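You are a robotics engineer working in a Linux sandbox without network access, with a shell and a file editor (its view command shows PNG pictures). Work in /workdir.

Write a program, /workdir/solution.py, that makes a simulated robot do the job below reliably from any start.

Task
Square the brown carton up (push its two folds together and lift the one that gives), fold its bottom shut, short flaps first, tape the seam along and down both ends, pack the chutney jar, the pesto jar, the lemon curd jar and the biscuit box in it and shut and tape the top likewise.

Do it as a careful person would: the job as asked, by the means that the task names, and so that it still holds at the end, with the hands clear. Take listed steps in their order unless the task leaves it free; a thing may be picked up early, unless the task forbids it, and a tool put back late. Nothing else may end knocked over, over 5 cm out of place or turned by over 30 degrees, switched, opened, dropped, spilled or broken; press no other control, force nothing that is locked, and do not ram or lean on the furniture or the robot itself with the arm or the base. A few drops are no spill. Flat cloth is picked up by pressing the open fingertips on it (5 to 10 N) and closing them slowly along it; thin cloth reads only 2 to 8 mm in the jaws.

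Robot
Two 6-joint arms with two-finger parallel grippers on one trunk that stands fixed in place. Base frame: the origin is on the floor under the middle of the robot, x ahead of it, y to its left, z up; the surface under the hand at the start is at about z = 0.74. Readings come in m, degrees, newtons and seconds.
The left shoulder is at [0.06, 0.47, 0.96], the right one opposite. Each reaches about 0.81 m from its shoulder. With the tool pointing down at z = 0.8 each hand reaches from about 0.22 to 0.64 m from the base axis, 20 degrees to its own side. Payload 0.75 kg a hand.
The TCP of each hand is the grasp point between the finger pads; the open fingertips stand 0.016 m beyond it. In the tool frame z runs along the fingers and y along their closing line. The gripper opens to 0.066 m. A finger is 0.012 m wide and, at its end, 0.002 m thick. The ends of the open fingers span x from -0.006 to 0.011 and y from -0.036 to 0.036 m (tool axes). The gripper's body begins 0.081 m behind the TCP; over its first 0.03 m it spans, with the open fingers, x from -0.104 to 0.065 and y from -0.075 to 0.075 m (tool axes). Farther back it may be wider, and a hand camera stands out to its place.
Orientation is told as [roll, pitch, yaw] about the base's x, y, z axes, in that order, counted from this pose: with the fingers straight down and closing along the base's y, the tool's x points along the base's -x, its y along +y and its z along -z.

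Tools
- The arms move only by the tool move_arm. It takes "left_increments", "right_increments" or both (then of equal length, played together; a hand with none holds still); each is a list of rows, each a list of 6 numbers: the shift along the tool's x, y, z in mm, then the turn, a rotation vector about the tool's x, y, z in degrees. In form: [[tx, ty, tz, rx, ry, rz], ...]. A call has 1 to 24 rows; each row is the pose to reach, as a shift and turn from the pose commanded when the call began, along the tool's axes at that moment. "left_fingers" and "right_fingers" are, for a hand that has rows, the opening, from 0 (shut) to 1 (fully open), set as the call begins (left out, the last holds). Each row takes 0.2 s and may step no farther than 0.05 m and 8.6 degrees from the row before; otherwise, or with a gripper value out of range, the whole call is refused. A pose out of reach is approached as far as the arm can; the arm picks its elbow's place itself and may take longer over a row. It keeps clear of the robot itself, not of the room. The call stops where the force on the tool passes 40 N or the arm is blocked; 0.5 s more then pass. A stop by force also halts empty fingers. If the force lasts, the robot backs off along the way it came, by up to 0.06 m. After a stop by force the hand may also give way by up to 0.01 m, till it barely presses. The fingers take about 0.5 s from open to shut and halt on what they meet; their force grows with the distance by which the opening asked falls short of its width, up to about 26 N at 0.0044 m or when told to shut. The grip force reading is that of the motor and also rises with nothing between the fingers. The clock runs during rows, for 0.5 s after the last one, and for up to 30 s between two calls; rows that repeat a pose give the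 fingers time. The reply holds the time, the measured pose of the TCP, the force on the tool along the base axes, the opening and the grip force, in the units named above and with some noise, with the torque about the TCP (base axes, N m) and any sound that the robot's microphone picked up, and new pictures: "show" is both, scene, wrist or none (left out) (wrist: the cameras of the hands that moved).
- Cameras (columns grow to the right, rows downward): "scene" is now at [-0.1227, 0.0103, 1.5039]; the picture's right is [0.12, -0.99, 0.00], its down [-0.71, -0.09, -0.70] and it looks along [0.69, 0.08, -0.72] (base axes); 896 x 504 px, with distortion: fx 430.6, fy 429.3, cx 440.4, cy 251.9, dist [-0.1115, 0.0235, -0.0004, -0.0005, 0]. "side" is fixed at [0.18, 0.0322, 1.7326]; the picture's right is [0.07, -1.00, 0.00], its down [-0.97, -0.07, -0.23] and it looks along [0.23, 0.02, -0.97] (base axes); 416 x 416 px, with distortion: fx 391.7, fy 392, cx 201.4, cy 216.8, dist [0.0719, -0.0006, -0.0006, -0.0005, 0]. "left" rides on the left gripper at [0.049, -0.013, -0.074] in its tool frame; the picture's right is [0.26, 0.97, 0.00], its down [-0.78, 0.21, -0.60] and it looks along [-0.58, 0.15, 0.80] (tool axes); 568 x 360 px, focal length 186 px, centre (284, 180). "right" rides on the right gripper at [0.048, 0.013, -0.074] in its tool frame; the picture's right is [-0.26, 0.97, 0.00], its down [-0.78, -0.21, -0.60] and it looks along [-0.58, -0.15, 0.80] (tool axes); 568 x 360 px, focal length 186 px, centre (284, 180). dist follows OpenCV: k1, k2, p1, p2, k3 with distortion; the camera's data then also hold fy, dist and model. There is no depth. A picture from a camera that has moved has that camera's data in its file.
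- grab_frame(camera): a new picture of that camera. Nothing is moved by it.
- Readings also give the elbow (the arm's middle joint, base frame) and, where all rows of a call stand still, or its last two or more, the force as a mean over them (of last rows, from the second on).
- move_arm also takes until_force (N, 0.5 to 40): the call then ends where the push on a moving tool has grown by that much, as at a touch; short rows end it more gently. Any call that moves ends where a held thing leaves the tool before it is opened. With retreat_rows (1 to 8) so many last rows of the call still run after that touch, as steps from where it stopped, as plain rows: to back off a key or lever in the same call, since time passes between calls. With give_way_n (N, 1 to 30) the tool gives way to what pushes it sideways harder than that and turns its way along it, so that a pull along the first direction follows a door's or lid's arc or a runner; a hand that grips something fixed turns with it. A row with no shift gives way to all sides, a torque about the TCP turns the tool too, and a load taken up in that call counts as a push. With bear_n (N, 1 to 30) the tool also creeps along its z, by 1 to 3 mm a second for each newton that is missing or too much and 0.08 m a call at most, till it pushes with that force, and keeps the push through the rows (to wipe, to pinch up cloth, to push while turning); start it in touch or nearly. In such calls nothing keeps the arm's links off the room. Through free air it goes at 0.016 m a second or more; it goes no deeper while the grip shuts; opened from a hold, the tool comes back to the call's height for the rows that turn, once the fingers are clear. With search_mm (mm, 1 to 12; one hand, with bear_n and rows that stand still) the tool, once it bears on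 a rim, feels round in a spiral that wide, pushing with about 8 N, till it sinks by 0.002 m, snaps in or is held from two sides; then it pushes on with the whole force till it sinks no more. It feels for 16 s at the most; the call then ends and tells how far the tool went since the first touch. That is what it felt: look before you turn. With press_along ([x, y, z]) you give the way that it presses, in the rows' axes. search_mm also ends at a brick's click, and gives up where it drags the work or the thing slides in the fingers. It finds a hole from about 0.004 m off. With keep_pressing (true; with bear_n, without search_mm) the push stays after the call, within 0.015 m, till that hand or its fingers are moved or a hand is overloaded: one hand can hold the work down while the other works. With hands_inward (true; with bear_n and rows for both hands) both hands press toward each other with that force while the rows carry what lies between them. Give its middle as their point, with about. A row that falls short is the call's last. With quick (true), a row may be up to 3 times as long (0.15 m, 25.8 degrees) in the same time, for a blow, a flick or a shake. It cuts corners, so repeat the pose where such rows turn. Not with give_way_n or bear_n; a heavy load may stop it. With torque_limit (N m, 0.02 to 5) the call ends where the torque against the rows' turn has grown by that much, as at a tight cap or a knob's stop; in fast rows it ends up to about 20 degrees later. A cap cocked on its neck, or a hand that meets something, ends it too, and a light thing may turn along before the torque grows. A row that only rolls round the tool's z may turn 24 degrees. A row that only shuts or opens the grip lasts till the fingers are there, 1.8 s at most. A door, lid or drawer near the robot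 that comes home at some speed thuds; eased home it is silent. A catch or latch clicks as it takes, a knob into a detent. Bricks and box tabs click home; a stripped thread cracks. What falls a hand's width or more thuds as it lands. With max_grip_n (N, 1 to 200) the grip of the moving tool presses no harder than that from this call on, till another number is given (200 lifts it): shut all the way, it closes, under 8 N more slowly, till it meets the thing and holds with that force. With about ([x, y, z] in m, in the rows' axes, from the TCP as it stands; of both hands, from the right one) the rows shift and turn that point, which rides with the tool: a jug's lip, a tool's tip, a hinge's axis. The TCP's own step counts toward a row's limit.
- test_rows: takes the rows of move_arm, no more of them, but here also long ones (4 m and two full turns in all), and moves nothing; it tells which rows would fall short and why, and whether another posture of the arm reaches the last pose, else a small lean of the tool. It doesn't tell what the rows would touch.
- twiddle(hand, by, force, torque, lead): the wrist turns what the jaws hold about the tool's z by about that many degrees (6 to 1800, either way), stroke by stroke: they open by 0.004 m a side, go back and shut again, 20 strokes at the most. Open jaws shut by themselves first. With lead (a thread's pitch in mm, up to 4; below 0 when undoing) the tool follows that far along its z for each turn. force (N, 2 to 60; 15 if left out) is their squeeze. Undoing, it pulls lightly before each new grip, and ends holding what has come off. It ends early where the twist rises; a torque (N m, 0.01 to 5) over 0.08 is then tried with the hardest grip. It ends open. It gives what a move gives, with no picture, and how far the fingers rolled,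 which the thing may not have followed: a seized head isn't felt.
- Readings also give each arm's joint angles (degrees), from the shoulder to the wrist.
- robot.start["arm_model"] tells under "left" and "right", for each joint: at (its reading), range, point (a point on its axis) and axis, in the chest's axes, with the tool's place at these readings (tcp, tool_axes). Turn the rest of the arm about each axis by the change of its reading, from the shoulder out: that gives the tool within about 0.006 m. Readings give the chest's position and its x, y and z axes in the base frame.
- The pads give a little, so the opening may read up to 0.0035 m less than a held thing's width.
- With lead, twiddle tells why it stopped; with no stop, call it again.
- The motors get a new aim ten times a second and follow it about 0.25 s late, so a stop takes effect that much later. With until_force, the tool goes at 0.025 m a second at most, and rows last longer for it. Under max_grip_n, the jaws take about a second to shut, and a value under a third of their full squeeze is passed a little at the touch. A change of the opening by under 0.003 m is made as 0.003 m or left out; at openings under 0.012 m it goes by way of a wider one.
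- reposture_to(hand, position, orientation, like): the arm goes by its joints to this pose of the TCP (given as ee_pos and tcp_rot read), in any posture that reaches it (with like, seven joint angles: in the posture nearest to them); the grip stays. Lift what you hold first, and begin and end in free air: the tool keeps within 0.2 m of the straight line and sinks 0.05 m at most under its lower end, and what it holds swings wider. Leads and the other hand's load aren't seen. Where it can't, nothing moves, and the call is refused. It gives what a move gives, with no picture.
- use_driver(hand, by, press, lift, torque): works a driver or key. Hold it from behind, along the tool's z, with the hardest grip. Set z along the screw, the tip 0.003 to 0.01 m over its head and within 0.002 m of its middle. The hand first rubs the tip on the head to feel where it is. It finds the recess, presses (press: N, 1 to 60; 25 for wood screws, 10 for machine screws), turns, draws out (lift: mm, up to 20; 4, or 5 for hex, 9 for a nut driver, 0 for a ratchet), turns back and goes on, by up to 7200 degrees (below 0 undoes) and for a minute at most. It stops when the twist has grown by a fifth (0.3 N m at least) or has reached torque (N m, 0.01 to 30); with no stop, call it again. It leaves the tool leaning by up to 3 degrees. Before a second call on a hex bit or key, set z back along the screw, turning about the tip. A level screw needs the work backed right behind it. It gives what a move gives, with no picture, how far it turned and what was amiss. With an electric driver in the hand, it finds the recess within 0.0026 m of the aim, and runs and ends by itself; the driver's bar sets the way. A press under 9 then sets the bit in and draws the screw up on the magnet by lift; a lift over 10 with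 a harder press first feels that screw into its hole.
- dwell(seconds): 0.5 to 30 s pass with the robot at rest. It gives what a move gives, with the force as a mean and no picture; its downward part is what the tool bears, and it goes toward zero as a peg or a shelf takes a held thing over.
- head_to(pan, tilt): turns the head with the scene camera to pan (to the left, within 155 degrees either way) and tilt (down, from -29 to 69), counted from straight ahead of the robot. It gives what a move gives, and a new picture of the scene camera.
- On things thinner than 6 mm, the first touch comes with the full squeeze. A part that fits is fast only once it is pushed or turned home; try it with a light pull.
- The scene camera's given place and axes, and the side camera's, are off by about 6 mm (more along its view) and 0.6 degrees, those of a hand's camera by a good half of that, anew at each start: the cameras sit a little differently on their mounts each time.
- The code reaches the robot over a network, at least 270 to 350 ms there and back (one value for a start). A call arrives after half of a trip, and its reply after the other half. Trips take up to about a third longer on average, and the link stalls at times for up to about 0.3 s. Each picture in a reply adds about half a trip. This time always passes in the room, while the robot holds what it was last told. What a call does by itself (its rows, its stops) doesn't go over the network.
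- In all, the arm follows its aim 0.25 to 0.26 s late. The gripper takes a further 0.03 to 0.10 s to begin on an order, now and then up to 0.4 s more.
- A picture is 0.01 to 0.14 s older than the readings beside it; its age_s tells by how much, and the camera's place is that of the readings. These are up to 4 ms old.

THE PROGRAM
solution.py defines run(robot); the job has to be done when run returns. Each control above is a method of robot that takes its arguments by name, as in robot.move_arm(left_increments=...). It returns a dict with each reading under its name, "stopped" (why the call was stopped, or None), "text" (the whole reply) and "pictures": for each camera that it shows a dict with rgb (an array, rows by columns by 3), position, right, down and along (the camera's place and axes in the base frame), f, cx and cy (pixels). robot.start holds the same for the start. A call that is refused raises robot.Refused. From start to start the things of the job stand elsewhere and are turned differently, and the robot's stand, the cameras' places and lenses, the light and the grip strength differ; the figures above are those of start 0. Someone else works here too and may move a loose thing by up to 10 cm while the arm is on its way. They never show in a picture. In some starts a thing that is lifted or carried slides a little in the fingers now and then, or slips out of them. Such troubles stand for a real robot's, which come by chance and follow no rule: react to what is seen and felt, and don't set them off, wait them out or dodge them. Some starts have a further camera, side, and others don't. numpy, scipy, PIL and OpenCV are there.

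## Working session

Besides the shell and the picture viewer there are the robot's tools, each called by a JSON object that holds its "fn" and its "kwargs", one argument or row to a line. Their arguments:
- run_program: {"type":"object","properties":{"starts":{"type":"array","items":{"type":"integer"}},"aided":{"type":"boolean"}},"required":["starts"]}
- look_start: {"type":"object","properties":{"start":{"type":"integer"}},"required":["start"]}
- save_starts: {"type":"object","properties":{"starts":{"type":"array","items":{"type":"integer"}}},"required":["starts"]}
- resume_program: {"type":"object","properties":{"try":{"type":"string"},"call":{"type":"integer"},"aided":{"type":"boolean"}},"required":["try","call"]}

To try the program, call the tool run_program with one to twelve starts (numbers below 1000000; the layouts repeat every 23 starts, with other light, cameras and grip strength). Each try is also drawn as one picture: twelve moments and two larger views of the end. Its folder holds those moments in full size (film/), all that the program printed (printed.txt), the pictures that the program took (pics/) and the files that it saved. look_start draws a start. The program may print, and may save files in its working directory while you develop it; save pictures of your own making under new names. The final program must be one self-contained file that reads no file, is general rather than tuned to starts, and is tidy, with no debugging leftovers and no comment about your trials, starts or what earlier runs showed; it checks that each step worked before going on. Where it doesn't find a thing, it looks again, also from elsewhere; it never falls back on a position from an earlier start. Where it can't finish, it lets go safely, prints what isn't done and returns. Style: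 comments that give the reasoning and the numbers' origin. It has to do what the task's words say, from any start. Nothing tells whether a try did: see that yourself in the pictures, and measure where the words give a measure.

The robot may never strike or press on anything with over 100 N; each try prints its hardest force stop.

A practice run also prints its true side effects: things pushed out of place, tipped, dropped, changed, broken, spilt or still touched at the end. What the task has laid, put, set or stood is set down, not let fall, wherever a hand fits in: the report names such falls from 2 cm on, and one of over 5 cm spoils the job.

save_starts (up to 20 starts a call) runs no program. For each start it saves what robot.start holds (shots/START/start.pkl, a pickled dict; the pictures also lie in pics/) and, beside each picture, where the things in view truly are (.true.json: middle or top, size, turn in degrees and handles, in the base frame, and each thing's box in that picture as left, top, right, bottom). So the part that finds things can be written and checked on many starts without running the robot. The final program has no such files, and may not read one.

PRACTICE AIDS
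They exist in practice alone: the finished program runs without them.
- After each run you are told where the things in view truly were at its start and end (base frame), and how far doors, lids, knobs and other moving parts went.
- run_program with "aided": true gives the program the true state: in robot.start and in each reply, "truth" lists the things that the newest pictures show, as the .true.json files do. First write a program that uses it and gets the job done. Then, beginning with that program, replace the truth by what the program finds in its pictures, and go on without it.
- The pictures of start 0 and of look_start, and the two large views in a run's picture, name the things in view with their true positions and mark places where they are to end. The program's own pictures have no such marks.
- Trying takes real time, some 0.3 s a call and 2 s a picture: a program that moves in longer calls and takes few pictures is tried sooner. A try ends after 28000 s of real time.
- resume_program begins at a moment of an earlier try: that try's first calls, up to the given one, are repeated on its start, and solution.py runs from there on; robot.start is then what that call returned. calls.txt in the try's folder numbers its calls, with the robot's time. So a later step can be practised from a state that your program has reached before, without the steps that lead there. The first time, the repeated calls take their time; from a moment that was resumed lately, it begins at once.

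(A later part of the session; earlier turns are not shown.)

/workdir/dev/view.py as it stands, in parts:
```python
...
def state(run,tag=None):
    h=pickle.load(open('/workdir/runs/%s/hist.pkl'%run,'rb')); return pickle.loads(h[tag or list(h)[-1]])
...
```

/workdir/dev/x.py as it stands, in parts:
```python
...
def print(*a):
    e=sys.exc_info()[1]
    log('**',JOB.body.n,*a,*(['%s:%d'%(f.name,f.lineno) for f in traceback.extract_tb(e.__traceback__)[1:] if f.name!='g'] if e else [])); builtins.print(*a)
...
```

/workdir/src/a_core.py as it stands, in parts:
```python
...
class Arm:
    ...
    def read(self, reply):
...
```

```bash
cd /workdir && rm -rf old/src_124 && cp -r src old/src_124
for s in 115 122 123 124; do W=190 N=30 ./L 124_start$s '\*\*|STOPPED' | grep -v '^..:..$'; done; ./TU 124 | cut -c1-175
```

```text
---- 124_start115
STOPPED 535 stopped in row 3 (left hand): the force on the tool passed its limit at 40 N (the readings are from after the  bring_nearer:2143
** 535 While packing: stopped in row 3 (left hand): the force on the tool passed its limit at 40 N. pack:2202 pack_next:2194 bring_nearer:2143 move:294 send:320
** 803 ALL DONE
---- 124_start122
STOPPED 316 stopped in row 8 (right hand): the held thing left the tool; the commanded pose is now the measured one take_gun:1722
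** 382 While shutting and taping the bottom: the tape does not take. seal:1900 lay_tape:1837
STOPPED 453 stopped in row 19 (right hand): the held thing left the tool; the commanded pose is now the measured one take_gun:1722
STOPPED 549 stopped in row 4 (right hand): the arm was blocked; the commanded pose is now the measured one lay_tape:1854
** 550 While shutting and taping the bottom: stopped in row 4 (right hand): the arm was blocked. seal:1900 lay_tape:1854 roll:1799 move:294 send:320
** 567 While shutting and taping the bottom: the carton does not look as it should. look_again:2252 relocate:964
** 573 While shutting and taping the bottom: the carton does not look as it should. look_again:2252 relocate:964
** 578 NOT DONE shutting and taping the bottom
---- 124_start123
** 233 While shutting and taping the bottom: a long flap does not lie flat. seal:1900 fold_flaps:1666 fold_left_flap:1604 check_shut:1576
** 305 While shutting and taping the bottom: the hands do not get hold of the flaps. seal:1900 fold_flaps:1663 loosen_short_flaps:1485 take_flaps:1468
** 880 ALL DONE
---- 124_start124
** 486 While packing: the left hand has no proper hold of what it is to pack. pack:2202 pack_next:2196 put_in:2171 check_hold:2110
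STOPPED 737 stopped in row 9 (right hand): the held thing left the tool; the commanded pose is now the measured one take_gun:1722
** 861 ALL DONE
115 #282 wall rrr over r | a-87 s-10 z14 R19 G14 F4 p85 r | a-10 s-4 z13 R17 G14 F5 p101 r u 90 90 90 90 | 35,13:rrr 52,12:r 76,12:r 131,-7:r 117,-23:r 115,-41:r 121,-54:S
115 #701 wall rrr over r | a-88 s-4 z13 R12 G8 F10 p85  | a-9 s-2 z13 R11 G8 F6 p101 r u 90 90 90 90 | 37,13:rr 64,12:rr 86,12:r 135,1:r 118,-18:r 118,-21:r 119,-43:r 122,-47:
118 #320 wall rrr over r | a-87 s-9 z13 R13 G9 F4 p84  | a-8 s-1 z13 R11 G9 F5 p101 r u 90 90 90 90 | 37,13:rrr 67,12:rr 88,12:r 118,-18:r 118,-23:r 118,-43:r 122,-51:S
118 #706 wall rrr over r | a-90 s-6 z13 R15 G11 F8 p84  | a-8 s-5 z13 R15 G11 F5 p101 r u 90 90 90 90 | 38,13:rr 59,12:rr 82,12:r 131,-1:r 118,-25:r 119,-47:r 118,-57:Sr 123,-
122 #481 wall - over r | a-114 s47 z-3 R-4 G9 F-1 p70  | a-99 s47 z29 R16 G8 F0 p45  u 87 87 47 51 | 
123 #392 wall rrr over r | a-88 s-9 z13 R14 G10 F7 p84 r | a-6 s-2 z14 R12 G10 F3 p102 r u 90 90 90 90 | 34,13:rrr 61,12:r 82,13:rr 117,-22:r 117,-40:r 121,-52:S
123 #776 wall rrr over r | a-85 s1 z14 R12 G8 F10 p85  | a-4 s2 z13 R11 G8 F6 p102 r u 90 90 90 90 | 39,14:rrr 63,13:r 86,13:r 135,-1:r 117,-20:r 117,-24:r 117,-45:r 122,-47:S
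124 #311 wall rrr over r | a-88 s-7 z13 R11 G7 F4 p84 r | a-11 s-1 z13 R10 G7 F5 p101 rr u 90 90 90 90 | 39,12:rrr 67,12:rr 89,13:r 116,-16:r 117,-21:r 117,-41:r 122,-48:S
124 #765 wall rrr over  | a-91 s-6 z23 R21 G18 F2 p84  | a-12 s-3 z18 R16 G18 F2 p100 rr u 90 90 86 87 | 33,18:rr 60,17:rr 83,16:r 138,-1:r 118,-20:r 118,-24:r 118,-44:r 124,-
127 #273 wall rrr over r | a-89 s-2 z13 R13 G9 F6 p83 r | a-8 s-2 z13 R13 G9 F5 p101 r u 90 90 90 90 | 41,13:rrr 65,12:rr 88,13:r 117,-19:r 118,-23:r 118,-45:r 121,-53:S
127 #655 wall rrr over r | a-87 s-6 z13 R11 G7 F11 p84  | a-4 s-5 z13 R10 G7 F6 p101 r u 90 90 90 90 | 42,12:rrr 67,13:r 91,12:rr 118,-16:r 118,-22:r 117,-40:r 123,-48:SrS
128 #288 wall rrr over r | a-89 s-5 z13 R10 G6 F2 p84 r | a-10 s-4 z14 R9 G6 F6 p101 r u 90 90 90 90 | 37,13:rrr 67,12:rr 90,12:r 117,-18:r 116,-20:r 117,-45:r 122,-55:S
128 #676 wall r--r--- over r | a-86 s-4 z13 R8 G4 F9 p85  | a-7 s0 z14 R7 G4 F5 p102 r u 90 90 90 90 | 38,13:rrr 71,12:rr 93,13:r 118,-16:r 117,-24:r 117,-47:r 123,-45:S
129 #318 wall rrr over r | a-89 s-7 z14 R16 G12 F5 p83 r | a-4 s-1 z14 R15 G12 F6 p102 r u 90 90 90 90 | 38,13:rr 58,13:r 84,12:rr 116,-17:r 117,-22:r 116,-41:r 121,-54:S
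129 #716 wall rrr over r | a-87 s-9 z13 R15 G11 F7 p84  | a-5 s-2 z13 R14 G11 F5 p101 r u 90 90 90 90 | 41,13:rrr 61,12:r 81,13:r 136,-3:r 118,-23:r 118,-42:r 123,-51:SrS
130 #310 wall rrr over r | a-89 s-1 z13 R16 G11 F6 p84 r | a-8 s4 z14 R14 G11 F5 p101 r u 90 90 90 90 | 42,13:rrr 56,12:r 79,12:r 137,-6:r 119,-25:r 117,-41:r 122,-53:S
130 #707 wall -rrr over  | a-88 s-9 z13 R18 G13 F8 p84  | a-2 s-3 z14 R16 G13 F5 p102 r u 90 90 90 90 | 39,13:rrr 76,11:rr 136,-8:r 116,-27:r 116,-41:r 121,-53:S
132 #283 wall r---r over r | a-92 s-5 z13 R12 G7 F7 p84 r | a-7 s-4 z14 R10 G7 F4 p102 r u 90 90 90 90 | 36,13:rrr 63,13:r 87,11:rr 118,-20:r 117,-47:r 122,-51:S
132 #692 wall rrr over r | a-87 s-4 z13 R9 G5 F9 p85  | a-8 s-2 z13 R7 G5 F4 p102 r u 90 90 90 90 | 41,13:rrr 66,12:r 91,12:rr 117,-20:r 116,-23:r 117,-45:r 121,-47:S
133 #322 wall rrr over r | a-92 s-5 z13 R15 G10 F3 p84  | a-10 s0 z14 R13 G10 F4 p101 r u 90 90 90 90 | 34,13:rrr 57,13:r 79,12:r 131,-3:r 116,-23:r 116,-42:r 121,-53:S
133 #718 wall rrr over r | a-89 s-7 z13 R16 G12 F9 p84  | a-6 s2 z14 R15 G12 F5 p102 r u 90 90 90 90 | 35,12:rr 56,12:rr 81,12:r 132,-3:r 117,-21:r 119,-54:Sr 123,-51:S
134 #362 wall rrr over r | a-87 s-7 z13 R13 G9 F6 p84  | a-6 s-5 z14 R12 G9 F6 p101 r u 90 90 90 90 | 41,13:rrr 66,12:r 87,12:r 117,-19:r 117,-24:r 117,-44:r 121,-53:S
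134 #771 wall rrr over r | a-84 s-6 z13 R14 G10 F7 p85  | a-2 s-4 z14 R13 G10 F5 p102 r u 90 90 90 90 | 39,13:rrr 64,12:r 87,12:r 139,-6:r 118,-21:r 116,-22:r 117,-45:r 122,-5
```

View /workdir/runs/124_start122/film.png

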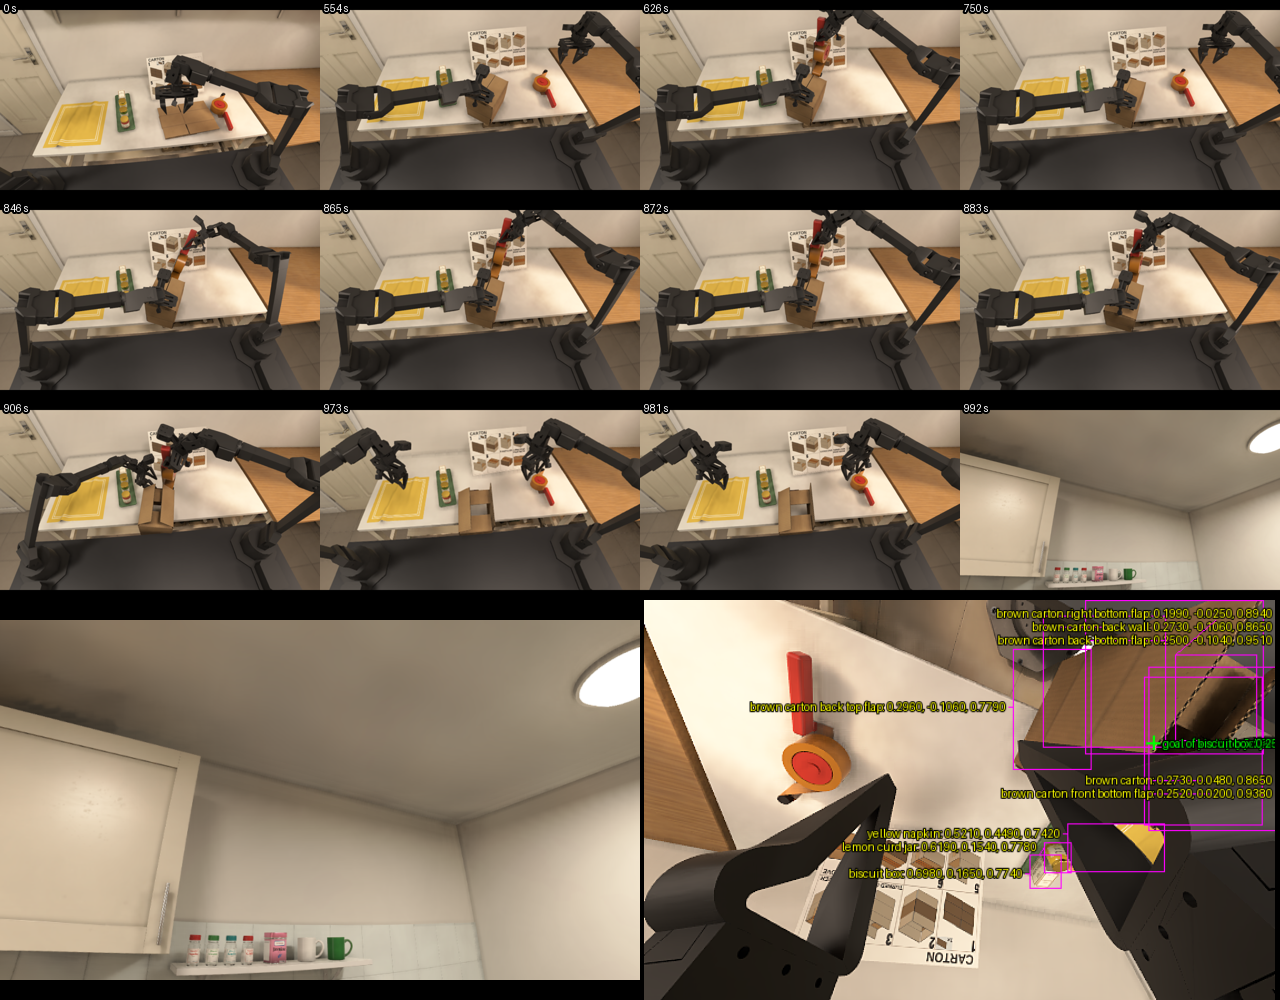

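```bash
cd /workdir && ./TR 124_start122 312 327 | cut -c1-230 | grep -v "^ *$"; ./TS 124_start122; ./TS 124_start124; ./TT 124_start122 326 382 | cut -c1-140 | awk 'NR%2==1'; echo; ./TR 124_start122 450 458 | cut -c1-230;  ./TT 124_start122 458 530 | cut -c1-140 | awk 'NR%2==1'
```

```text
312 take_gun:1716 r(434 -515 751) lag(-1 1 -0) F(3 0 3)
313 take_gun:1716 r(433 -514 750) lag(-1 -0 -0) F(-1 0 2)
314 take_gun:1717 r(434 -514 750) lag(-1 -0 -0) F(1 -0 0)
315 take_gun:1717 r(435 -514 751) lag(-2 0 -0) F(-0 -0 0) g23.5
316 take_gun:1722 r(460 -517 833) lag(13 -2 137) F(-1 0 1)
317 take_gun:1723 r(462 -517 834) lag(-2 0 -1) F(0 -0 -4)
318 take_gun:1723 r(462 -517 835) lag(-2 -0 -2) F(0 0 -4)
319 take_gun:1728 r(463 -517 835) lag(-3 -0 -2) F(2 -1 -3)
320 take_gun:1728 r(463 -517 836) lag(-3 0 -2) F(1 -0 -3)
321 take_gun:1729 r(463 -517 942) lag(-2 -0 -8) F(0 1 -4)
322 take_gun:1707 r(394 -478 1046) lag(-22 8 20) F(1 0 -5)
323 take_gun:1707 r(370 -470 1069) lag(1 0 -4) F(1 -1 -3)
326 take_gun:1709 r(428 -505 948) lag(6 -11 -28) F(-0 1 3)
327 take_gun:1709 r(435 -516 919) lag(-1 -0 2) F(-0 0 3)
start122 #344 | T3 R3 49.5 -10.3 rips 3 snap 0
start122 #481 | T4 R2 49.7 -11.0 | T47 R47 50.4 -18.4 rips 4 snap 0
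start124 #311 | T3 R2 50.3 -10.5 | T-4 R2 50.4 -11.5 | T-1 R-1 48.6 -10.3 | T3 R4 49.1 -11.5 | T4 R3 48.2 -10.0 rips 15 snap 1
start124 #765 | T2 R1 50.4 -10.4 | T-4 R1 49.8 -11.5 | T-3 R0 49.5 -11.0 | T-3 R-1 49.2 -12.7 | T-2 R2 50.6 -9.3 rips 15 snap 2
326 09 F(-0 1 3) g65.5 lz -28  r(428 -505 948) lag 
329 15 F(2 1 3) g65.5 lz 0  r(429 -521 800) lag 
331 16 F(-4 1 2) g65.5 lz 1  r(428 -521 749) lag 
333 17 F(-0 -1 0) g22.3 lz 1  r(429 -522 749) lag 
335 23 F(-5 1 -7) g21.9 lz 2  r(468 -524 968) lag 
340 36 F(3 0 -7) g21.6 lz 128  r(435 -243 1036) la 
342 37 F(-4 0 -4) g21.6 lz 3  r(434 -297 934) lag 
346 13 F(16 0 -4) g21.6 lz 7 C 388 -105 146 T(-135 1 -43) R(-130 3 -46) G(-130 -0 -38) p123 
350 16 F(16 0 -3) g21.6 lz 2 C 388 -105 146 T(-135 -1 -39) R(-128 -0 -40) G(-128 -0 -38) p123 
354 16 F(-12 -1 -6) g21.9 lz 1 C 388 -104 147 T(-141 5 -24) R(-132 5 -23) G(-129 3 -21) p122 
358 16 F(-13 -0 -7) g21.9 lz 2 C 387 -101 149 T(-142 8 -6) R(-131 9 -4) G(-131 9 -2) p121 
362 21 F(-12 -0 -7) g21.9 lz 0 C 386 -100 149 T(-141 11 -2) R(-130 12 1) G(-129 10 1) p121 
366 22 F(2 -2 -6) g21.6 lz -0 C 387 -99 149 T(-103 14 23) R(-99 14 24) G(-89 9 24) p84 
371 24 F(-6 -6 -7) g21.6 lz -0 C 387 -99 149 T(-101 6 23) R(-97 13 24) G(-89 9 24) p84 
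375 29 F(7 1 4) g21.6 lz -2 C 385 -99 149 T(-105 3 19) R(-99 9 21) G(-91 8 19) p83 
379 29 F(8 2 3) g21.6 lz -3 C 385 -99 149 T(-105 4 16) R(-100 11 17) G(-91 8 14) p83 


450 take_gun:1716 r(441 -515 750) lag(-1 1 0) F(-4 -0 -2)
451 take_gun:1717 r(441 -515 750) lag(-1 1 0) F(-2 0 -2)
452 take_gun:1717 r(441 -515 750) lag(-2 1 -0) F(-1 -1 0) g22.1
453 take_gun:1722 r(481 -515 945) lag(-1 0 25) F(-0 0 0)
454 take_gun:1723 r(483 -515 947) lag(-2 -0 -2) F(-0 -0 -4)
455 take_gun:1723 r(483 -515 948) lag(-2 0 -3) F(-1 -1 -4)
456 take_gun:1728 r(483 -515 948) lag(-2 0 -3) F(0 -0 -3)
457 take_gun:1728 r(483 -515 949) lag(-2 0 -3) F(4 0 -0)
458 take_gun:1729 r(484 -516 942) lag(-3 0 -8) F(2 0 4)
458 29 F(2 0 4) g66.0 lz -8  r(484 -516 942) lag 
460 07 F(0 -1 -5) g66.0 lz -6  r(373 -470 1072) la 
464 09 F(1 0 3) g66.0 lz 0  r(409 -564 920) lag 
467 16 F(2 -0 3) g66.0 lz 0  r(403 -566 750) lag 
469 17 F(0 1 -1) g66.0 lz 1  r(403 -566 749) lag 
471 22 F(1 -2 -8) g21.9 lz 3  r(440 -575 967) lag 
473 23 F(2 -1 -4) g21.6 lz 2  r(441 -574 968) lag 
478 36 F(2 -0 -8) g21.6 lz 3  r(387 -275 1045) la 
481 12 F(-12 -2 -6) g21.6 lz 4 C 366 -97 154 T(-145 4 -43) R(-137 2 -42) G(-140 1 -38) p116 
485 13 F(16 2 -4) g21.6 lz 0 C 366 -97 154 T(-134 -0 -37) R(-128 -0 -38) G(-130 1 -38) p117 
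489 18 F(17 -0 -4) g21.6 lz 1 C 364 -95 154 T(-115 2 -40) R(-108 1 -39) G(-115 2 -39) p117 
493 18 F(18 -0 -4) g21.9 lz 2 C 362 -93 157 T(-115 4 -38) R(-105 5 -35) G(-117 7 -35) p116 r
497 18 F(18 2 -3) g21.9 lz 3 C 363 -92 157 T(-115 7 -27) R(-105 6 -24) G(-116 9 -22) p116 
501 18 F(18 2 -2) g21.9 lz 5 C 360 -92 157 T(-116 5 -24) R(-106 6 -22) G(-119 7 -19) p116 r
505 18 F(17 2 -2) g21.9 lz 3 C 361 -91 157 T(-116 10 -8) R(-106 8 -5) G(-119 9 -3) p116 r
509 22 F(11 4 -2) g21.6 lz 16 C 362 -91 157 T(-112 11 13) R(-105 10 13) G(-91 8 23) p95 
514 24 F(11 6 2) g21.6 lz 3 C 363 -91 157 T(-106 6 21) R(-99 14 21) G(-90 9 24) p83 
518 26 F(12 7 1) g21.6 lz -2 C 362 -89 158 T(-103 7 22) R(-97 14 22) G(-91 12 20) p83 
522 29 F(9 4 -0) g21.6 lz 3 C 360 -88 158 T(-107 8 12) R(-101 17 11) G(-94 12 14) p83 
526 29 F(9 4 4) g21.6 lz -4 C 359 -88 158 T(-110 7 5) R(-103 15 5) G(-95 12 2) p82 
```

```bash
cd /workdir && grep -A1 -E "^(344|348|352|356|360|364|373|377|381|481|487|499|509|522|528|530|532|534) " runs/124_start122/trace.txt | grep "^ *T" | cut -c7-75; ./L 124_start122 "edge|== " | cut -c1-150 | tail -22; python3 - <<'E'
exec(open('/workdir/dev/view.py').read())
st=state('124_start122'); print(st['own']['edge'])
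E
cat src/e_flaps.py
```

```text
T (388 -105 866) yaw 146 c87 u(89 90 79 82) | roller(-145 3 -43) read
T (388 -105 866) yaw 146 c87 u(89 90 79 82) | roller(-135 1 -38) read
T (389 -104 866) yaw 147 c87 u(89 90 79 82) | roller(-114 5 -41) read
T (387 -101 867) yaw 149 c87 u(89 90 78 82) | roller(-115 6 -27) read
T (386 -100 867) yaw 149 c87 u(89 90 78 82) | roller(-116 8 -9) read(
T (387 -100 866) yaw 149 c87 u(89 90 78 81) | roller(-110 9 13) read(
T (387 -99 866) yaw 149 c87 u(89 90 79 82) | roller(-102 2 23) read(-
T (385 -99 866) yaw 149 c87 u(89 90 79 86) | roller(-105 3 17) read(-
T (372 -95 866) yaw 150 c90 u(89 89 79 83) | roller(-107 6 6) read(-7
T (366 -97 866) yaw 154 c89 u(89 89 79 82) | roller(-145 4 -43) read(
T (366 -97 866) yaw 154 c89 u(89 89 79 82) | roller(-132 1 -38) read(
T (363 -92 867) yaw 157 c89 u(89 89 78 81) | roller(-146 12 -22) read
T (362 -91 867) yaw 157 c89 u(89 89 78 81) | roller(-112 11 13) read(
T (360 -88 867) yaw 158 c89 u(89 89 78 82) | roller(-107 8 12) read(-
T (329 -82 872) yaw 159 tilt 7 c88 u(89 90 76 86) | roller(-111 11 -2
T (291 -49 867) yaw 166 tilt 10 c88 u(89 89 53 53) | roller(-110 32 -
T (291 -48 867) yaw 167 tilt 10 c88 u(89 89 53 53) | roller(-110 34 -
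---- 124_start122
== get_ready call 0 t 0
== square_up call 87 t 165
== lift_tube call 165 t 283
== fold_flaps call 218 t 368
== fold_short_flaps call 241 t 407
== fold_left_flap call 260 t 436
== take_gun call 303 t 500
== lay_tape call 338 t 582
== let_go call 382 t 638
== fold_flaps' call 399 t 682
== fold_left_flap' call 399 t 682
== take_gun' call 442 t 746
== lay_tape' call 475 t 818
== let_go' call 550 t 922
== let_go'' call 567 t 973
== let_go''' call 573 t 980
== end call 578 t 988
18:36
0.294


# ----------------------------------------------------------------------------
# Folding the upper flaps.  They spring back to half their angle, and the empty carton slides at 0.5 N, so a
# hand always holds what is folded and takes up the other one's push.
# ----------------------------------------------------------------------------
def squared(carton):
    """The standing carton, exactly level and square."""
    along = unit(flat(carton.along))
    return carton.but(axes=np.column_stack([along, np.cross(Z, along), Z]), corner=90.0)


def on_flap(carton, side, angle, radius, clear=0.0):
    """The point `clear` off the outer face of a flap that is bent by `angle`, `radius` from its crease."""
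    crease, outward = carton.crease(side)
    return crease + turn(np.cross(outward, Z), angle) @ (Z * radius + outward * clear)


def against(carton, side, angle):
    """The direction that folds this flap further."""
    return on_flap(carton, side, angle, 0, -1) - carton.crease(side)[0]


def nip(carton, side, angle, back, tilt, offset):
    """The hand that pinches a flap, leaning by `tilt` in its plane toward `back`, where its camera is."""
    flap = on_flap(carton, side, angle, 1) - carton.crease(side)[0]
    s, c = np.sin(np.radians(tilt)), np.cos(np.radians(tilt))
    return tips_at(on_flap(carton, side, angle, 0.034) + back * offset, tool_axes(-flap * c - back * s, back * c - flap * s))


def backed(pose, by):
    return pose[0] - pose[1][:, 2] * by, pose[1]


def check_unmoved(job, doubt):
    """With the hands poised over it, see that nobody has moved the carton while they were on their way."""
    before = job.carton
    if np.linalg.norm(job.locate(doubt).crease(NEAR)[0] - before.crease(NEAR)[0]) > 0.008:
        raise Failed("the carton has been moved")


def take_flaps(job, holds):
    """Pinch flaps with {arm: function that gives its pose on a carton}.  Returns the carton as last seen."""
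    body = job.body
    for _ in range(3):
        for arm, hold in holds.items():
            body.travel({arm: backed(hold(job.carton), 0.07)}, fingers={arm: 0.8})
        carton = job.locate(STANDING)
        body.place({arm: backed(hold(carton), 0.05) for arm, hold in holds.items()})
        body.move({arm: hold(carton) for arm, hold in holds.items()}, step=0.015)
        body.grip(dict.fromkeys(holds, 0))
        if all(map(holds_card, holds)):
            return carton
        leave_flaps(body, *holds)
    raise Failed("the hands do not get hold of the flaps")


def leave_flaps(body, *arms):
    body.grip(dict.fromkeys(arms, 0.7))
    body.move({arm: backed(arm.goal, 0.06) for arm in arms})


def loosen_short_flaps(job):
    """Bend each stiff short flap in a pinch: a push would shear the open tube."""
    body, right = job.body, job.body.right
    for side in (FAR, NEAR):
        def hold(carton, angle=None):
            back = np.cross(Z, carton.wall(NEAR)[1])
            return nip(carton, side, carton.upper[side] if angle is None else angle, back, 15, -0.015)

        if job.carton.upper[side] < 30:
            carton = take_flaps(job, {right: hold})
            body.move({right: [hold(carton, angle) for angle in (10, 20, 31, 42, 33, 25)]}, step=0.01, swing=4)
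            leave_flaps(body, right)
            job.carton.upper[side] = 18
    job.locate(STANDING)


def on_short_flaps(body, carton, angle, reach):
    """Each hand's pose and its way to push: the left one's shut tips, which lead, on the near flap, and one of
    the right one's open fingers on the far flap, in the end `reach` from its crease.
    """
    lead = np.clip(1.2 * angle, angle, 92)
    near = on_flap(carton, NEAR, lead, np.interp(lead, (-42, -15, 30), (0.07, 0.06, 0.05)), 0.005)
    far = on_flap(carton, FAR, angle, np.interp(angle, (-42, -15, 45, 60), (0.066, 0.058, 0.058, reach)))
    poses = {body.left: tips_at(near, leaning(-carton.along, np.interp(lead, (-25, 30, 60, 90), (65, 40, 40, 50)))),
             body.right: tips_at(far + carton.axes @ vec(0.0345, 0.018, 0.002), tool_axes(-Z, carton.side))}
    return poses, {body.left: against(carton, NEAR, lead), body.right: against(carton, FAR, angle)}


def push_short_flaps(body, carton, angle, reach):
    """Push both short flaps from `angle` on.  Tells whether they lie level.

    In a tube that is not quite square their corners wedge against the long flaps.  That would square the
    tube, did the push not pin it to the table: so wherever the push passes some 15 N, the hands let up.
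    """
    jams = 0
    while jams < 4:
        poses, ways = on_short_flaps(body, carton, angle, reach)
        body.move(poses, push={arm: way * 4 for arm, way in ways.items()}, step=0.01)
        if any(arm.lag @ way > 0.013 for arm, way in ways.items()):
            body.move({arm: (arm.pose[0] - way * 0.002, arm.goal[1]) for arm, way in ways.items()},
                      push=dict.fromkeys(ways, 0 * Z), step=0.015)
            angle, jams = min(angle + 3, 88), jams + 1
        elif angle < 88:
            angle = min(angle + (18 if angle < 30 else 10), 88)
        else:
            return True
    return False


def fold_short_flaps(job):
    """Push the short flaps in against each other, which squares the tube, and leave the right hand holding both.

    Their edges end up 50 mm apart, and its open fingers span 70: it has to be within 5 mm of the middle,
    and 10 mm or more right of the seam, to leave the left flap room.
    """
    body = job.body
    left, right = body.arms
    carton, reach = squared(job.locate(STANDING)), 0.066
    angle = min(*carton.upper[:2], 45) - 14
    poses = on_short_flaps(body, carton, angle, reach)[0]
    for arm in (right, left):
        body.travel({arm: (poses[arm][0] + Z * 0.05, poses[arm][1])}, fingers={arm: arm is right})
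    check_unmoved(job, STANDING)
    for tolerance in (0.004, 0.004, 0.005, 0.006, 0.006):
        body.place(on_short_flaps(body, carton, angle, reach)[0], step=0.015)
        if push_short_flaps(body, carton, angle + 18, reach):
            carton = squared(job.locate(HELD, guess=carton.but(upper=(100, 90, *carton.upper[2:]))))
            miss = (carton.mouth - right.tips) @ carton.along
            if max(abs(miss), 0.014 + (carton.mouth - right.tips) @ carton.side) < tolerance:
                break
            way_back, sprung, reach = (72, 56, 40), (52, 48), np.clip(reach + miss / 2, 0.06, 0.07)
        else:
            way_back, sprung = (56, 35, 14), (30, 35)
        # The fingers do not slide on the flaps but drag the carton, so they have to let go to be set anew.
        stages = [on_short_flaps(body, carton, stage, reach)[0] for stage in way_back]
        body.move({arm: [poses[arm] for poses in stages] for arm in body.arms}, push=dict.fromkeys(body.arms, 0 * Z), step=0.012)
        carton, angle = squared(job.locate(HELD, guess=carton.but(upper=(*sprung, *carton.upper[2:])))), way_back[-1]
    else:
        raise Failed("the short flaps do not come to rest under the right hand")
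    a = carton.along
    body.move({left: [left.shifted(Z * 0.03 + a * 0.02), left.shifted(Z * 0.11 + a * 0.08)]}, push={left: 0 * Z})
    body.move({right: right.shifted(-Z * 0.003)}, push={right: -Z * 5})
    body.move({left: left.shifted(Y * 0.12 + Z * 0.04)})
    body.travel({left: PARKED})
    job.carton.upper[:2] = 90


def push_flap(job, arm, side, hand, stages):
    """Fold a long flap through stages of angle and force.  The fingertips' lag tells when it jams."""
    for angle, force in stages:
        way = against(job.carton, side, angle)
        job.body.move({arm: hand(angle)}, push={arm: way * force}, step=0.01)
        if arm.lag @ way > 0.022:
            raise Failed("a long flap jams")
        job.carton.upper[side] = np.clip(angle, job.carton.upper[side], 90)


def check_shut(job, arm):
    """Fingertips that press on shut flaps are 7 mm over the short flaps' creases, and up to 8 more as they lean."""
    if not 0 < arm.tips[2] - job.carton.mouth[2] < 0.019:
        raise Failed("a long flap does not lie flat")


def fold_left_flap(job):
    """Half shut, the left flap keeps the short ones down, and the right hand can leave from under it.

    That has to wait till the flap all but meets its fingers: on a steeper one the push would slide the carton away.
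    """
    body = job.body
    left, right = body.arms
    carton = squared(job.locate(HELD))
    a, s = carton.along, carton.side

    def hand(angle):
        lean = np.clip(142 - angle, 50, 78)  # low, to pass under the right hand; turned, to reach farther
        return tips_at(on_flap(carton, LEFT, angle, np.interp(angle, (-48, -20), (0.07, 0.063)), 0.004),
                       tool_axes(leaning(turn(Z, 16) @ s, lean)[:, 2], a))

    first = min(carton.upper[LEFT], -8) - 22
    point, axes = hand(first)
    body.travel({left: (point + Z * 0.05 - s * 0.03, axes)}, fingers={left: 0})
    body.place({left: hand(first)})
    last = np.interp((right.tips - carton.mouth) @ s, (0.005, 0.016), (52, 64))
    push_flap(job, left, LEFT, hand, ((-20, 3), (-5, 3), (5, 3), (15, 3), (25, 3), (35, 3), (45, 4), (last - 6, 4), (last, 4)))
    if (job.locate(HELD).centre - carton.centre) @ s > 0.012:
        raise Failed("the left flap jams, and the carton slides")
    body.move({right: right.shifted(Z * 0.1 + s * 0.02)}, push={right: 0 * Z})
    push_flap(job, left, LEFT, hand, ((75, 4), (90, 4), (97, 6)))  # from 10 N on, shut fingertips pierce the card
    check_shut(job, left)


def fold_right_flap(job):
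    body, right = job.body, job.body.right
    body.move({right: right.shifted(job.carton.side * 0.08 + Z * 0.02)}, fingers={right: 0})
    carton = squared(job.locate(HELD))
    a, s = carton.along, carton.side

    def hand(angle):
        axes = turn(s, -12) @ turn(a, -np.interp(angle, (-45, -15, 12), (55, 48, 30))) @ tool_axes(-Z, a)
        return tips_at(on_flap(carton, RIGHT, angle, np.interp(angle, (-45, -15), (0.07, 0.06)), 0.004) - a * 0.03, axes)

    first = min(carton.upper[RIGHT], 0) - 16
    point, axes = hand(first)
    body.travel({right: (point + Z * 0.05, axes)})
    body.place({right: hand(first)}, step=0.015)
    # A crease that has never been bent takes 7 N at about 16 degrees.
    stages = (-15, 3), (3, 4), (12, 7), (20, 7), (30, 5), (45, 4), (60, 4), (75, 4), (90, 4), (94, 6)
    push_flap(job, right, RIGHT, hand, [stage for stage in stages if stage[0] > first + 5])
    check_shut(job, right)


def is_shut(carton):
    """Left alone, long flaps that no tape holds spring up to 55 degrees at the most."""
    return carton.upper[2:].min() > 75


def hold_seam(job):
    """The left hand lets its flap spring up and comes down on it again, open, astride the seam's near end."""
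    body = job.body
    left, right = body.arms
    carton = squared(job.locate(HELD))
    a, s = carton.along, carton.side

    def hand(angle, radius, roll=12):
        axes = turn(a, roll) @ leaning(-a, 35)  # rolled, so that the left finger comes down first
        return tips_at(on_flap(carton, LEFT, angle, radius, 0.005) + a * 0.062 + axes[:, 1] * np.sign(axes[:, 1] @ s) * 0.034, axes)

    if left.push.any():
        body.move({left: [left.shifted(Z * 0.03 - s * 0.005), left.shifted(Z * 0.07 - s * 0.04)]}, push={left: 0 * Z}, step=0.012)
        body.move({left: left.shifted(Z * 0.03 + a * 0.04)}, fingers={left: 1})
    point, axes = hand(25, 0.055)
    body.travel({left: (point + Z * 0.03, axes)}, fingers={left: 1})
    body.place({left: hand(28, 0.055)}, step=0.015)
    body.move({left: [hand(50, 0.052), hand(70, 0.048), hand(88, 0.044)]}, push={left: -Z * 3}, step=0.01)
    body.move({left: hand(96, 0.042, 0)}, push={left: -Z * 9}, step=0.01)
    if right.push.any():
        body.move({right: right.shifted(Z * 0.1 + s * 0.05)}, push={right: 0 * Z})
        body.move({right: right.shifted(Z * 0.05 + s * 0.05)}, fingers={right: 1})
    check_shut(job, left)
    if not is_shut(job.locate(HELD, guess=job.carton.but(upper=90))):
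        raise Failed("the long flaps do not lie flat")


def fold_flaps(job):
    """Shut the upper end.  Long flaps that have been folded before keep the short ones down by themselves."""
    if job.carton.upper[2:].max() < 44:
        if job.carton.lower.min() < 45:
            loosen_short_flaps(job)
        fold_short_flaps(job)
    if not is_shut(job.carton):
        fold_left_flap(job)
        fold_right_flap(job)
    hold_seam(job)
```

```bash
cd /workdir && ./TR 124_start122 276 303 | cut -c1-170; ./L 124_start122 "^(28|29|30)[0-9] |loc|fit" | cut -c1-200 | sed -n 1,200p | awk '/2[89][0-9]|30[0-9]|33[89]/' | head; echo; grep "hold_seam" runs/124_start130/trace.txt | cut -c1-170 | head -12; CROP=330,130,590,370 SC=1.7 COLS=3 python3 dev/pic.py 124_start122:287,303,339,345,381,476
```

```text
276 fold_left_flap:1603 l(401 -80 944) lag(-3 -0 -9) F(0 3 2)
277 fold_left_flap:1603 l(398 -82 920) lag(-3 -1 -1) F(-8 6 6)
278 fold_left_flap:1603 l(398 -83 920) lag(-3 0 -8) F(-7 7 13)
279 fold_right_flap:1609 r(323 -183 1034) lag(-1 -1 -2) F(6 6 4)
281 fold_right_flap:1619 r(350 -204 1020) lag(1 -0 1) F(6 3 1)
282 fold_right_flap:1620 r(350 -206 970) lag(0 2 1) F(-0 -1 2)
283 fold_right_flap:1620 r(350 -203 971) lag(0 -1 -0) F(-4 -3 -0)
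284 fold_right_flap:1623 r(363 -183 975) lag(1 -1 -1) F(-6 -5 -0)
285 fold_right_flap:1623 r(370 -176 975) lag(-1 -1 -1) F(-8 -7 0)
286 fold_right_flap:1623 r(376 -170 974) lag(-2 0 -1) F(-8 -8 2)
287 fold_right_flap:1623 r(381 -162 970) lag(-2 0 -2) F(-8 -7 2)
288 fold_right_flap:1623 r(389 -152 962) lag(-2 1 -3) F(-6 -5 4)
289 fold_right_flap:1623 r(395 -142 949) lag(-3 -1 -1) F(-6 -6 4)
290 fold_right_flap:1623 r(399 -137 936) lag(-2 -0 -2) F(-5 -5 5)
291 fold_right_flap:1623 r(400 -135 919) lag(-1 1 -1) F(-1 -2 9)
292 fold_right_flap:1623 r(400 -135 919) lag(-2 1 -4) F(0 -2 17)
294 hold_seam:1644 l(419 -49 981) lag(-1 -1 -0) F(1 -1 -4)
295 hold_seam:1645 l(385 -28 1009) lag(-1 1 2) F(11 -9 0)
296 hold_seam:1647 l(348 -46 1002) lag(2 -0 2) F(6 -11 1)
297 hold_seam:1648 l(348 -48 970) lag(0 -1 2) F(0 -1 4)
298 hold_seam:1648 l(349 -48 972) lag(-0 -1 0) F(-3 8 -2)
299 hold_seam:1649 l(336 -67 930) lag(-0 -0 -2) F(-0 2 8)
300 hold_seam:1650 l(335 -69 923) lag(2 2 -8) F(-5 12 15)
301 hold_seam:1652 r(374 -178 1014) lag(-4 2 -0) F(-0 0 -4)
302 hold_seam:1653 r(343 -218 1065) lag(-0 0 -0) F(6 4 2)
** 550 While shutting and taping the bottom: stopped in row 4 (right hand): the arm was blocked. seal:1900 lay_tape:1854 roll:1799 move:294 send:320

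280 hold_seam:1644 l(425 -55 984) lag(-2 -1 -3) F(-2 1 -4) g0.0 q5 74
281 hold_seam:1645 l(392 -32 1009) lag(-1 0 2) F(12 -9 0) g65.6 q5 71
282 hold_seam:1647 l(354 -49 1002) lag(2 1 0) F(5 -11 2) g65.6 q5 47
283 hold_seam:1648 l(353 -50 971) lag(1 -1 1) F(1 -2 3) g65.6 q5 42
284 hold_seam:1648 l(353 -50 970) lag(1 -0 2) F(-2 5 0) g65.6 q5 41
285 hold_seam:1649 l(344 -68 933) lag(-4 -0 -5) F(-1 2 13) g65.8 q5 37
286 hold_seam:1650 l(343 -70 926) lag(-2 2 -11) F(-7 15 17) g65.8 q5 46
287 hold_seam:1652 r(373 -179 1014) lag(-1 -0 -1) F(-0 1 -5) g0.0 q5 54
288 hold_seam:1653 r(341 -221 1062) lag(2 1 1) F(3 1 -1) g66.0 q5 64
677 hold_seam:1644 l(396 -73 904) lag(-2 -1 2) F(11 -10 -3) g0.0 q5 58
678 hold_seam:1645 l(362 -53 934) lag(-1 -0 2) F(9 -8 -1) g66.0 q5 56
679 hold_seam:1647 l(325 -67 927) lag(2 1 1) F(5 -11 -1) g66.0 q5 37
(1326, 816)
```

View /workdir/v/m.png

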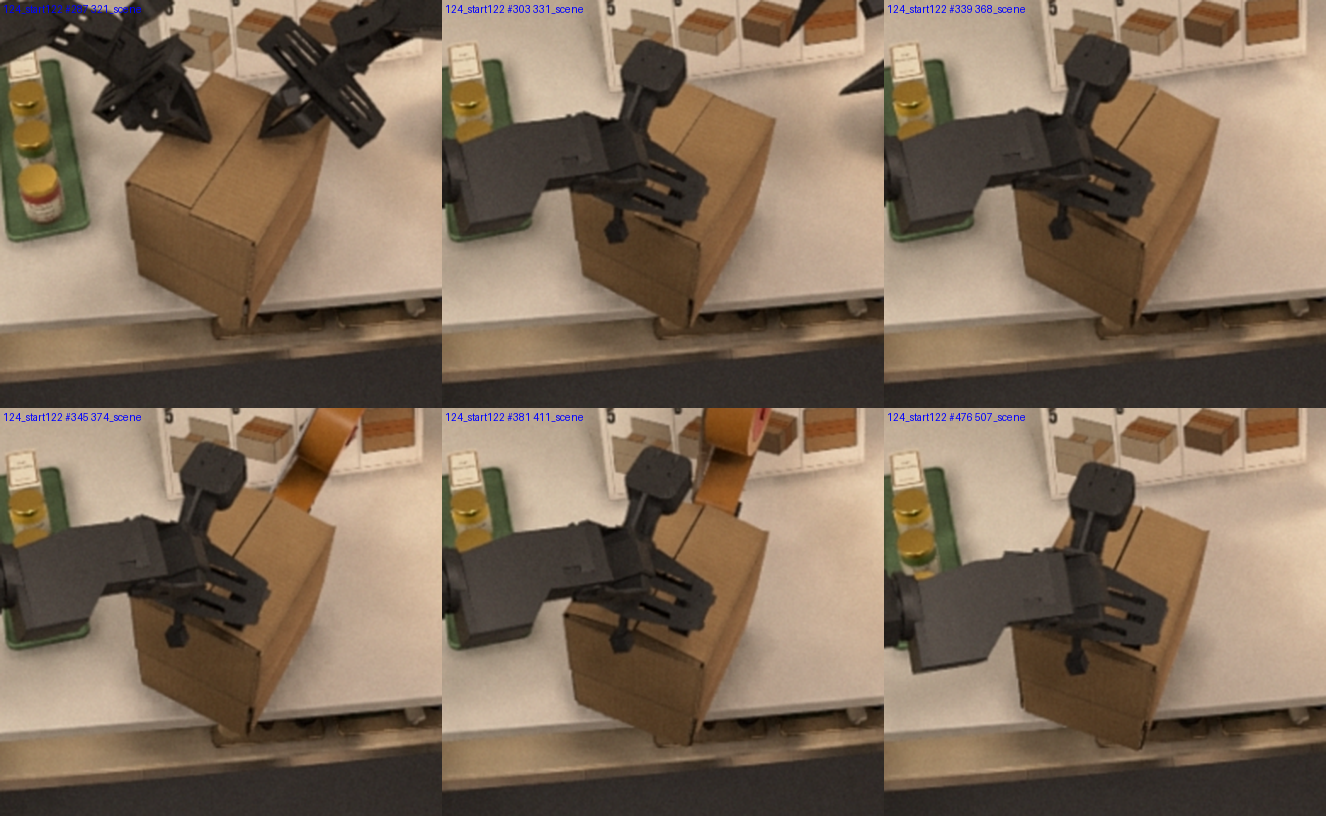

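```bash
cd /workdir; ./TR 124_start124 478 494 | cut -c1-130; ./L 124_start124 "\[48[0-9]\]" | head -5; ./TR 124_start115 526 540 | cut -c1-130;  ./TR 124_start123 220 236 | cut -c1-130;  ./L 124_start123 "== |\*\*" | cut -c1-100 | sed -n 4,18p; CROP=250,130,590,370 SC=1.3 COLS=3 python3 dev/pic.py 124_start124:481,497 124_start115:531,545 124_start123:230,241
```

```text
478 take_thing:2101 l(386 110 794) lag(2 -0 1) F(0 0 3)
479 take_thing:2102 l(386 110 795) lag(1 0 -0) F(-3 2 -1)
480 take_thing:2102 l(387 110 796) lag(1 -0 -1) F(-0 0 -2) g49.9
481 put_in:2163 l(367 134 891) lag(1 -2 4) F(5 -6 -4) g49.9
482 put_in:2165 l(329 6 981) lag(1 -2 3) F(-5 8 -4) g46.0
484 put_in:2169 l(404 -70 930) lag(1 -2 5) F(-8 14 -5) g46.0
485 put_in:2170 l(418 -73 881) lag(2 -2 5) F(-2 1 0) g46.0
486 put_in:2170 l(422 -76 886) lag(-2 0 1) F(1 -2 -1) g46.0
487 put_back:2127 l(388 112 980) lag(-0 -2 5) F(6 -7 -2) g46.0
488 put_back:2128 l(387 112 822) lag(1 -1 3) F(1 1 1) g46.0
489 put_back:2128 l(387 111 822) lag(1 -1 3) F(4 -4 -4) g46.0
490 put_back:2129 l(387 111 819) lag(1 -1 2) F(-2 2 0) g46.0
491 put_back:2129 l(386 112 814) lag(2 -2 3) F(-1 1 1) g46.0
492 put_back:2129 l(387 110 812) lag(1 -1 1) F(1 0 2) g46.0
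493 put_back:2129 l(387 110 808) lag(1 -1 1) F(1 -0 0) g46.0
494 put_back:2129 l(387 110 804) lag(0 -0 1) F(1 -0 1) g46.0
---- 124_start124
18:37

526 take_thing:2093 l(664 205 883) lag(-0 -2 0) F(-13 7 0)
527 take_thing:2094 l(666 202 883) lag(-2 1 -0) F(2 -1 2)
529 take_thing:2093 l(673 199 844) lag(1 2 -0) F(-14 5 2)
530 take_thing:2094 l(674 201 844) lag(-0 -0 0) F(-15 8 -0)
532 take_thing:2101 l(684 199 795) lag(-0 -0 0) F(-15 7 2)
533 take_thing:2102 l(682 199 788) lag(1 -0 7) F(18 -8 -3)
534 take_thing:2102 l(681 200 785) lag(3 -1 10) F(19 -8 -4) g50.6
535 bring_nearer:2143 l(670 202 785) lag(-238 28 30) F(-15 8 -2) g50.6
536 stand:2116 l(672 202 788) lag(-2 -0 -3) F(-2 0 -5) g50.6
537 stand:2116 l(674 201 791) lag(-4 0 -6) F(-2 0 -4)
538 stand:2118 l(664 205 858) lag(-5 -0 -14) F(16 -7 -1)
539 let_go:2228 l(663 205 858) lag(-4 -1 -14) F(15 -6 -1) r(297 -271 1067) lag(-0 -0 -1) F(1 1 -2) g45.7
540 let_go:2231 l(641 211 1019) lag(-0 -3 -14) F(-4 2 -4)

220 fold_left_flap:1599 l(427 -21 973) lag(9 6 -1) F(11 -7 -3)
221 fold_left_flap:1599 l(423 -29 975) lag(4 1 1) F(8 -3 -3)
222 fold_left_flap:1599 l(419 -36 975) lag(2 -1 2) F(12 -5 -2)
223 fold_left_flap:1599 l(414 -43 975) lag(-0 -2 2) F(4 1 -2)
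224 fold_left_flap:1599 l(409 -51 971) lag(-2 -3 2) F(-6 8 4)
225 fold_left_flap:1599 l(405 -57 967) lag(-4 -5 2) F(1 4 5)
226 fold_left_flap:1599 l(400 -66 959) lag(-3 -4 2) F(-0 6 6)
227 fold_left_flap:1599 l(396 -71 952) lag(-4 -4 2) F(-7 11 8)
228 fold_left_flap:1599 l(398 -73 950) lag(-8 -6 -1) F(2 4 8)
230 fold_left_flap:1602 r(359 -120 1012) lag(-2 -2 0) F(0 0 -5)
231 fold_left_flap:1603 l(385 -83 935) lag(1 -1 -1) F(-1 -0 -2)
232 fold_left_flap:1603 l(384 -83 908) lag(-0 -3 10) F(-10 10 0)
233 fold_left_flap:1603 l(386 -80 895) lag(-3 -6 16) F(-9 8 0)
234 let_go:2228 l(386 -79 893) lag(1 -1 2) F(10 -9 -2) r(359 -120 1014) lag(-0 -0 -0) F(-2 -1 -1)
235 let_go:2231 l(402 -45 1009) lag(-1 0 0) F(-1 -0 -4)
236 let_go:2234 l(299 269 1067) lag(-1 1 -2) F(6 -5 3)
== lift_tube call 131 t 233
== fold_flaps call 172 t 306
== fold_short_flaps call 195 t 344
== fold_left_flap call 215 t 374
** 233 While shutting and taping the bottom: a long flap does not lie flat. seal:1900 fold_flaps:166
== let_go call 233 t 398
== square_up' call 241 t 411
== fold_flaps' call 269 t 448
** 305 While shutting and taping the bottom: the hands do not get hold of the flaps. seal:1900 fold_
== let_go' call 305 t 495
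== fold_flaps'' call 312 t 503
== fold_short_flaps' call 313 t 503
== fold_left_flap' call 329 t 530
== take_gun call 372 t 591
== lay_tape call 386 t 620
(1326, 624)
```

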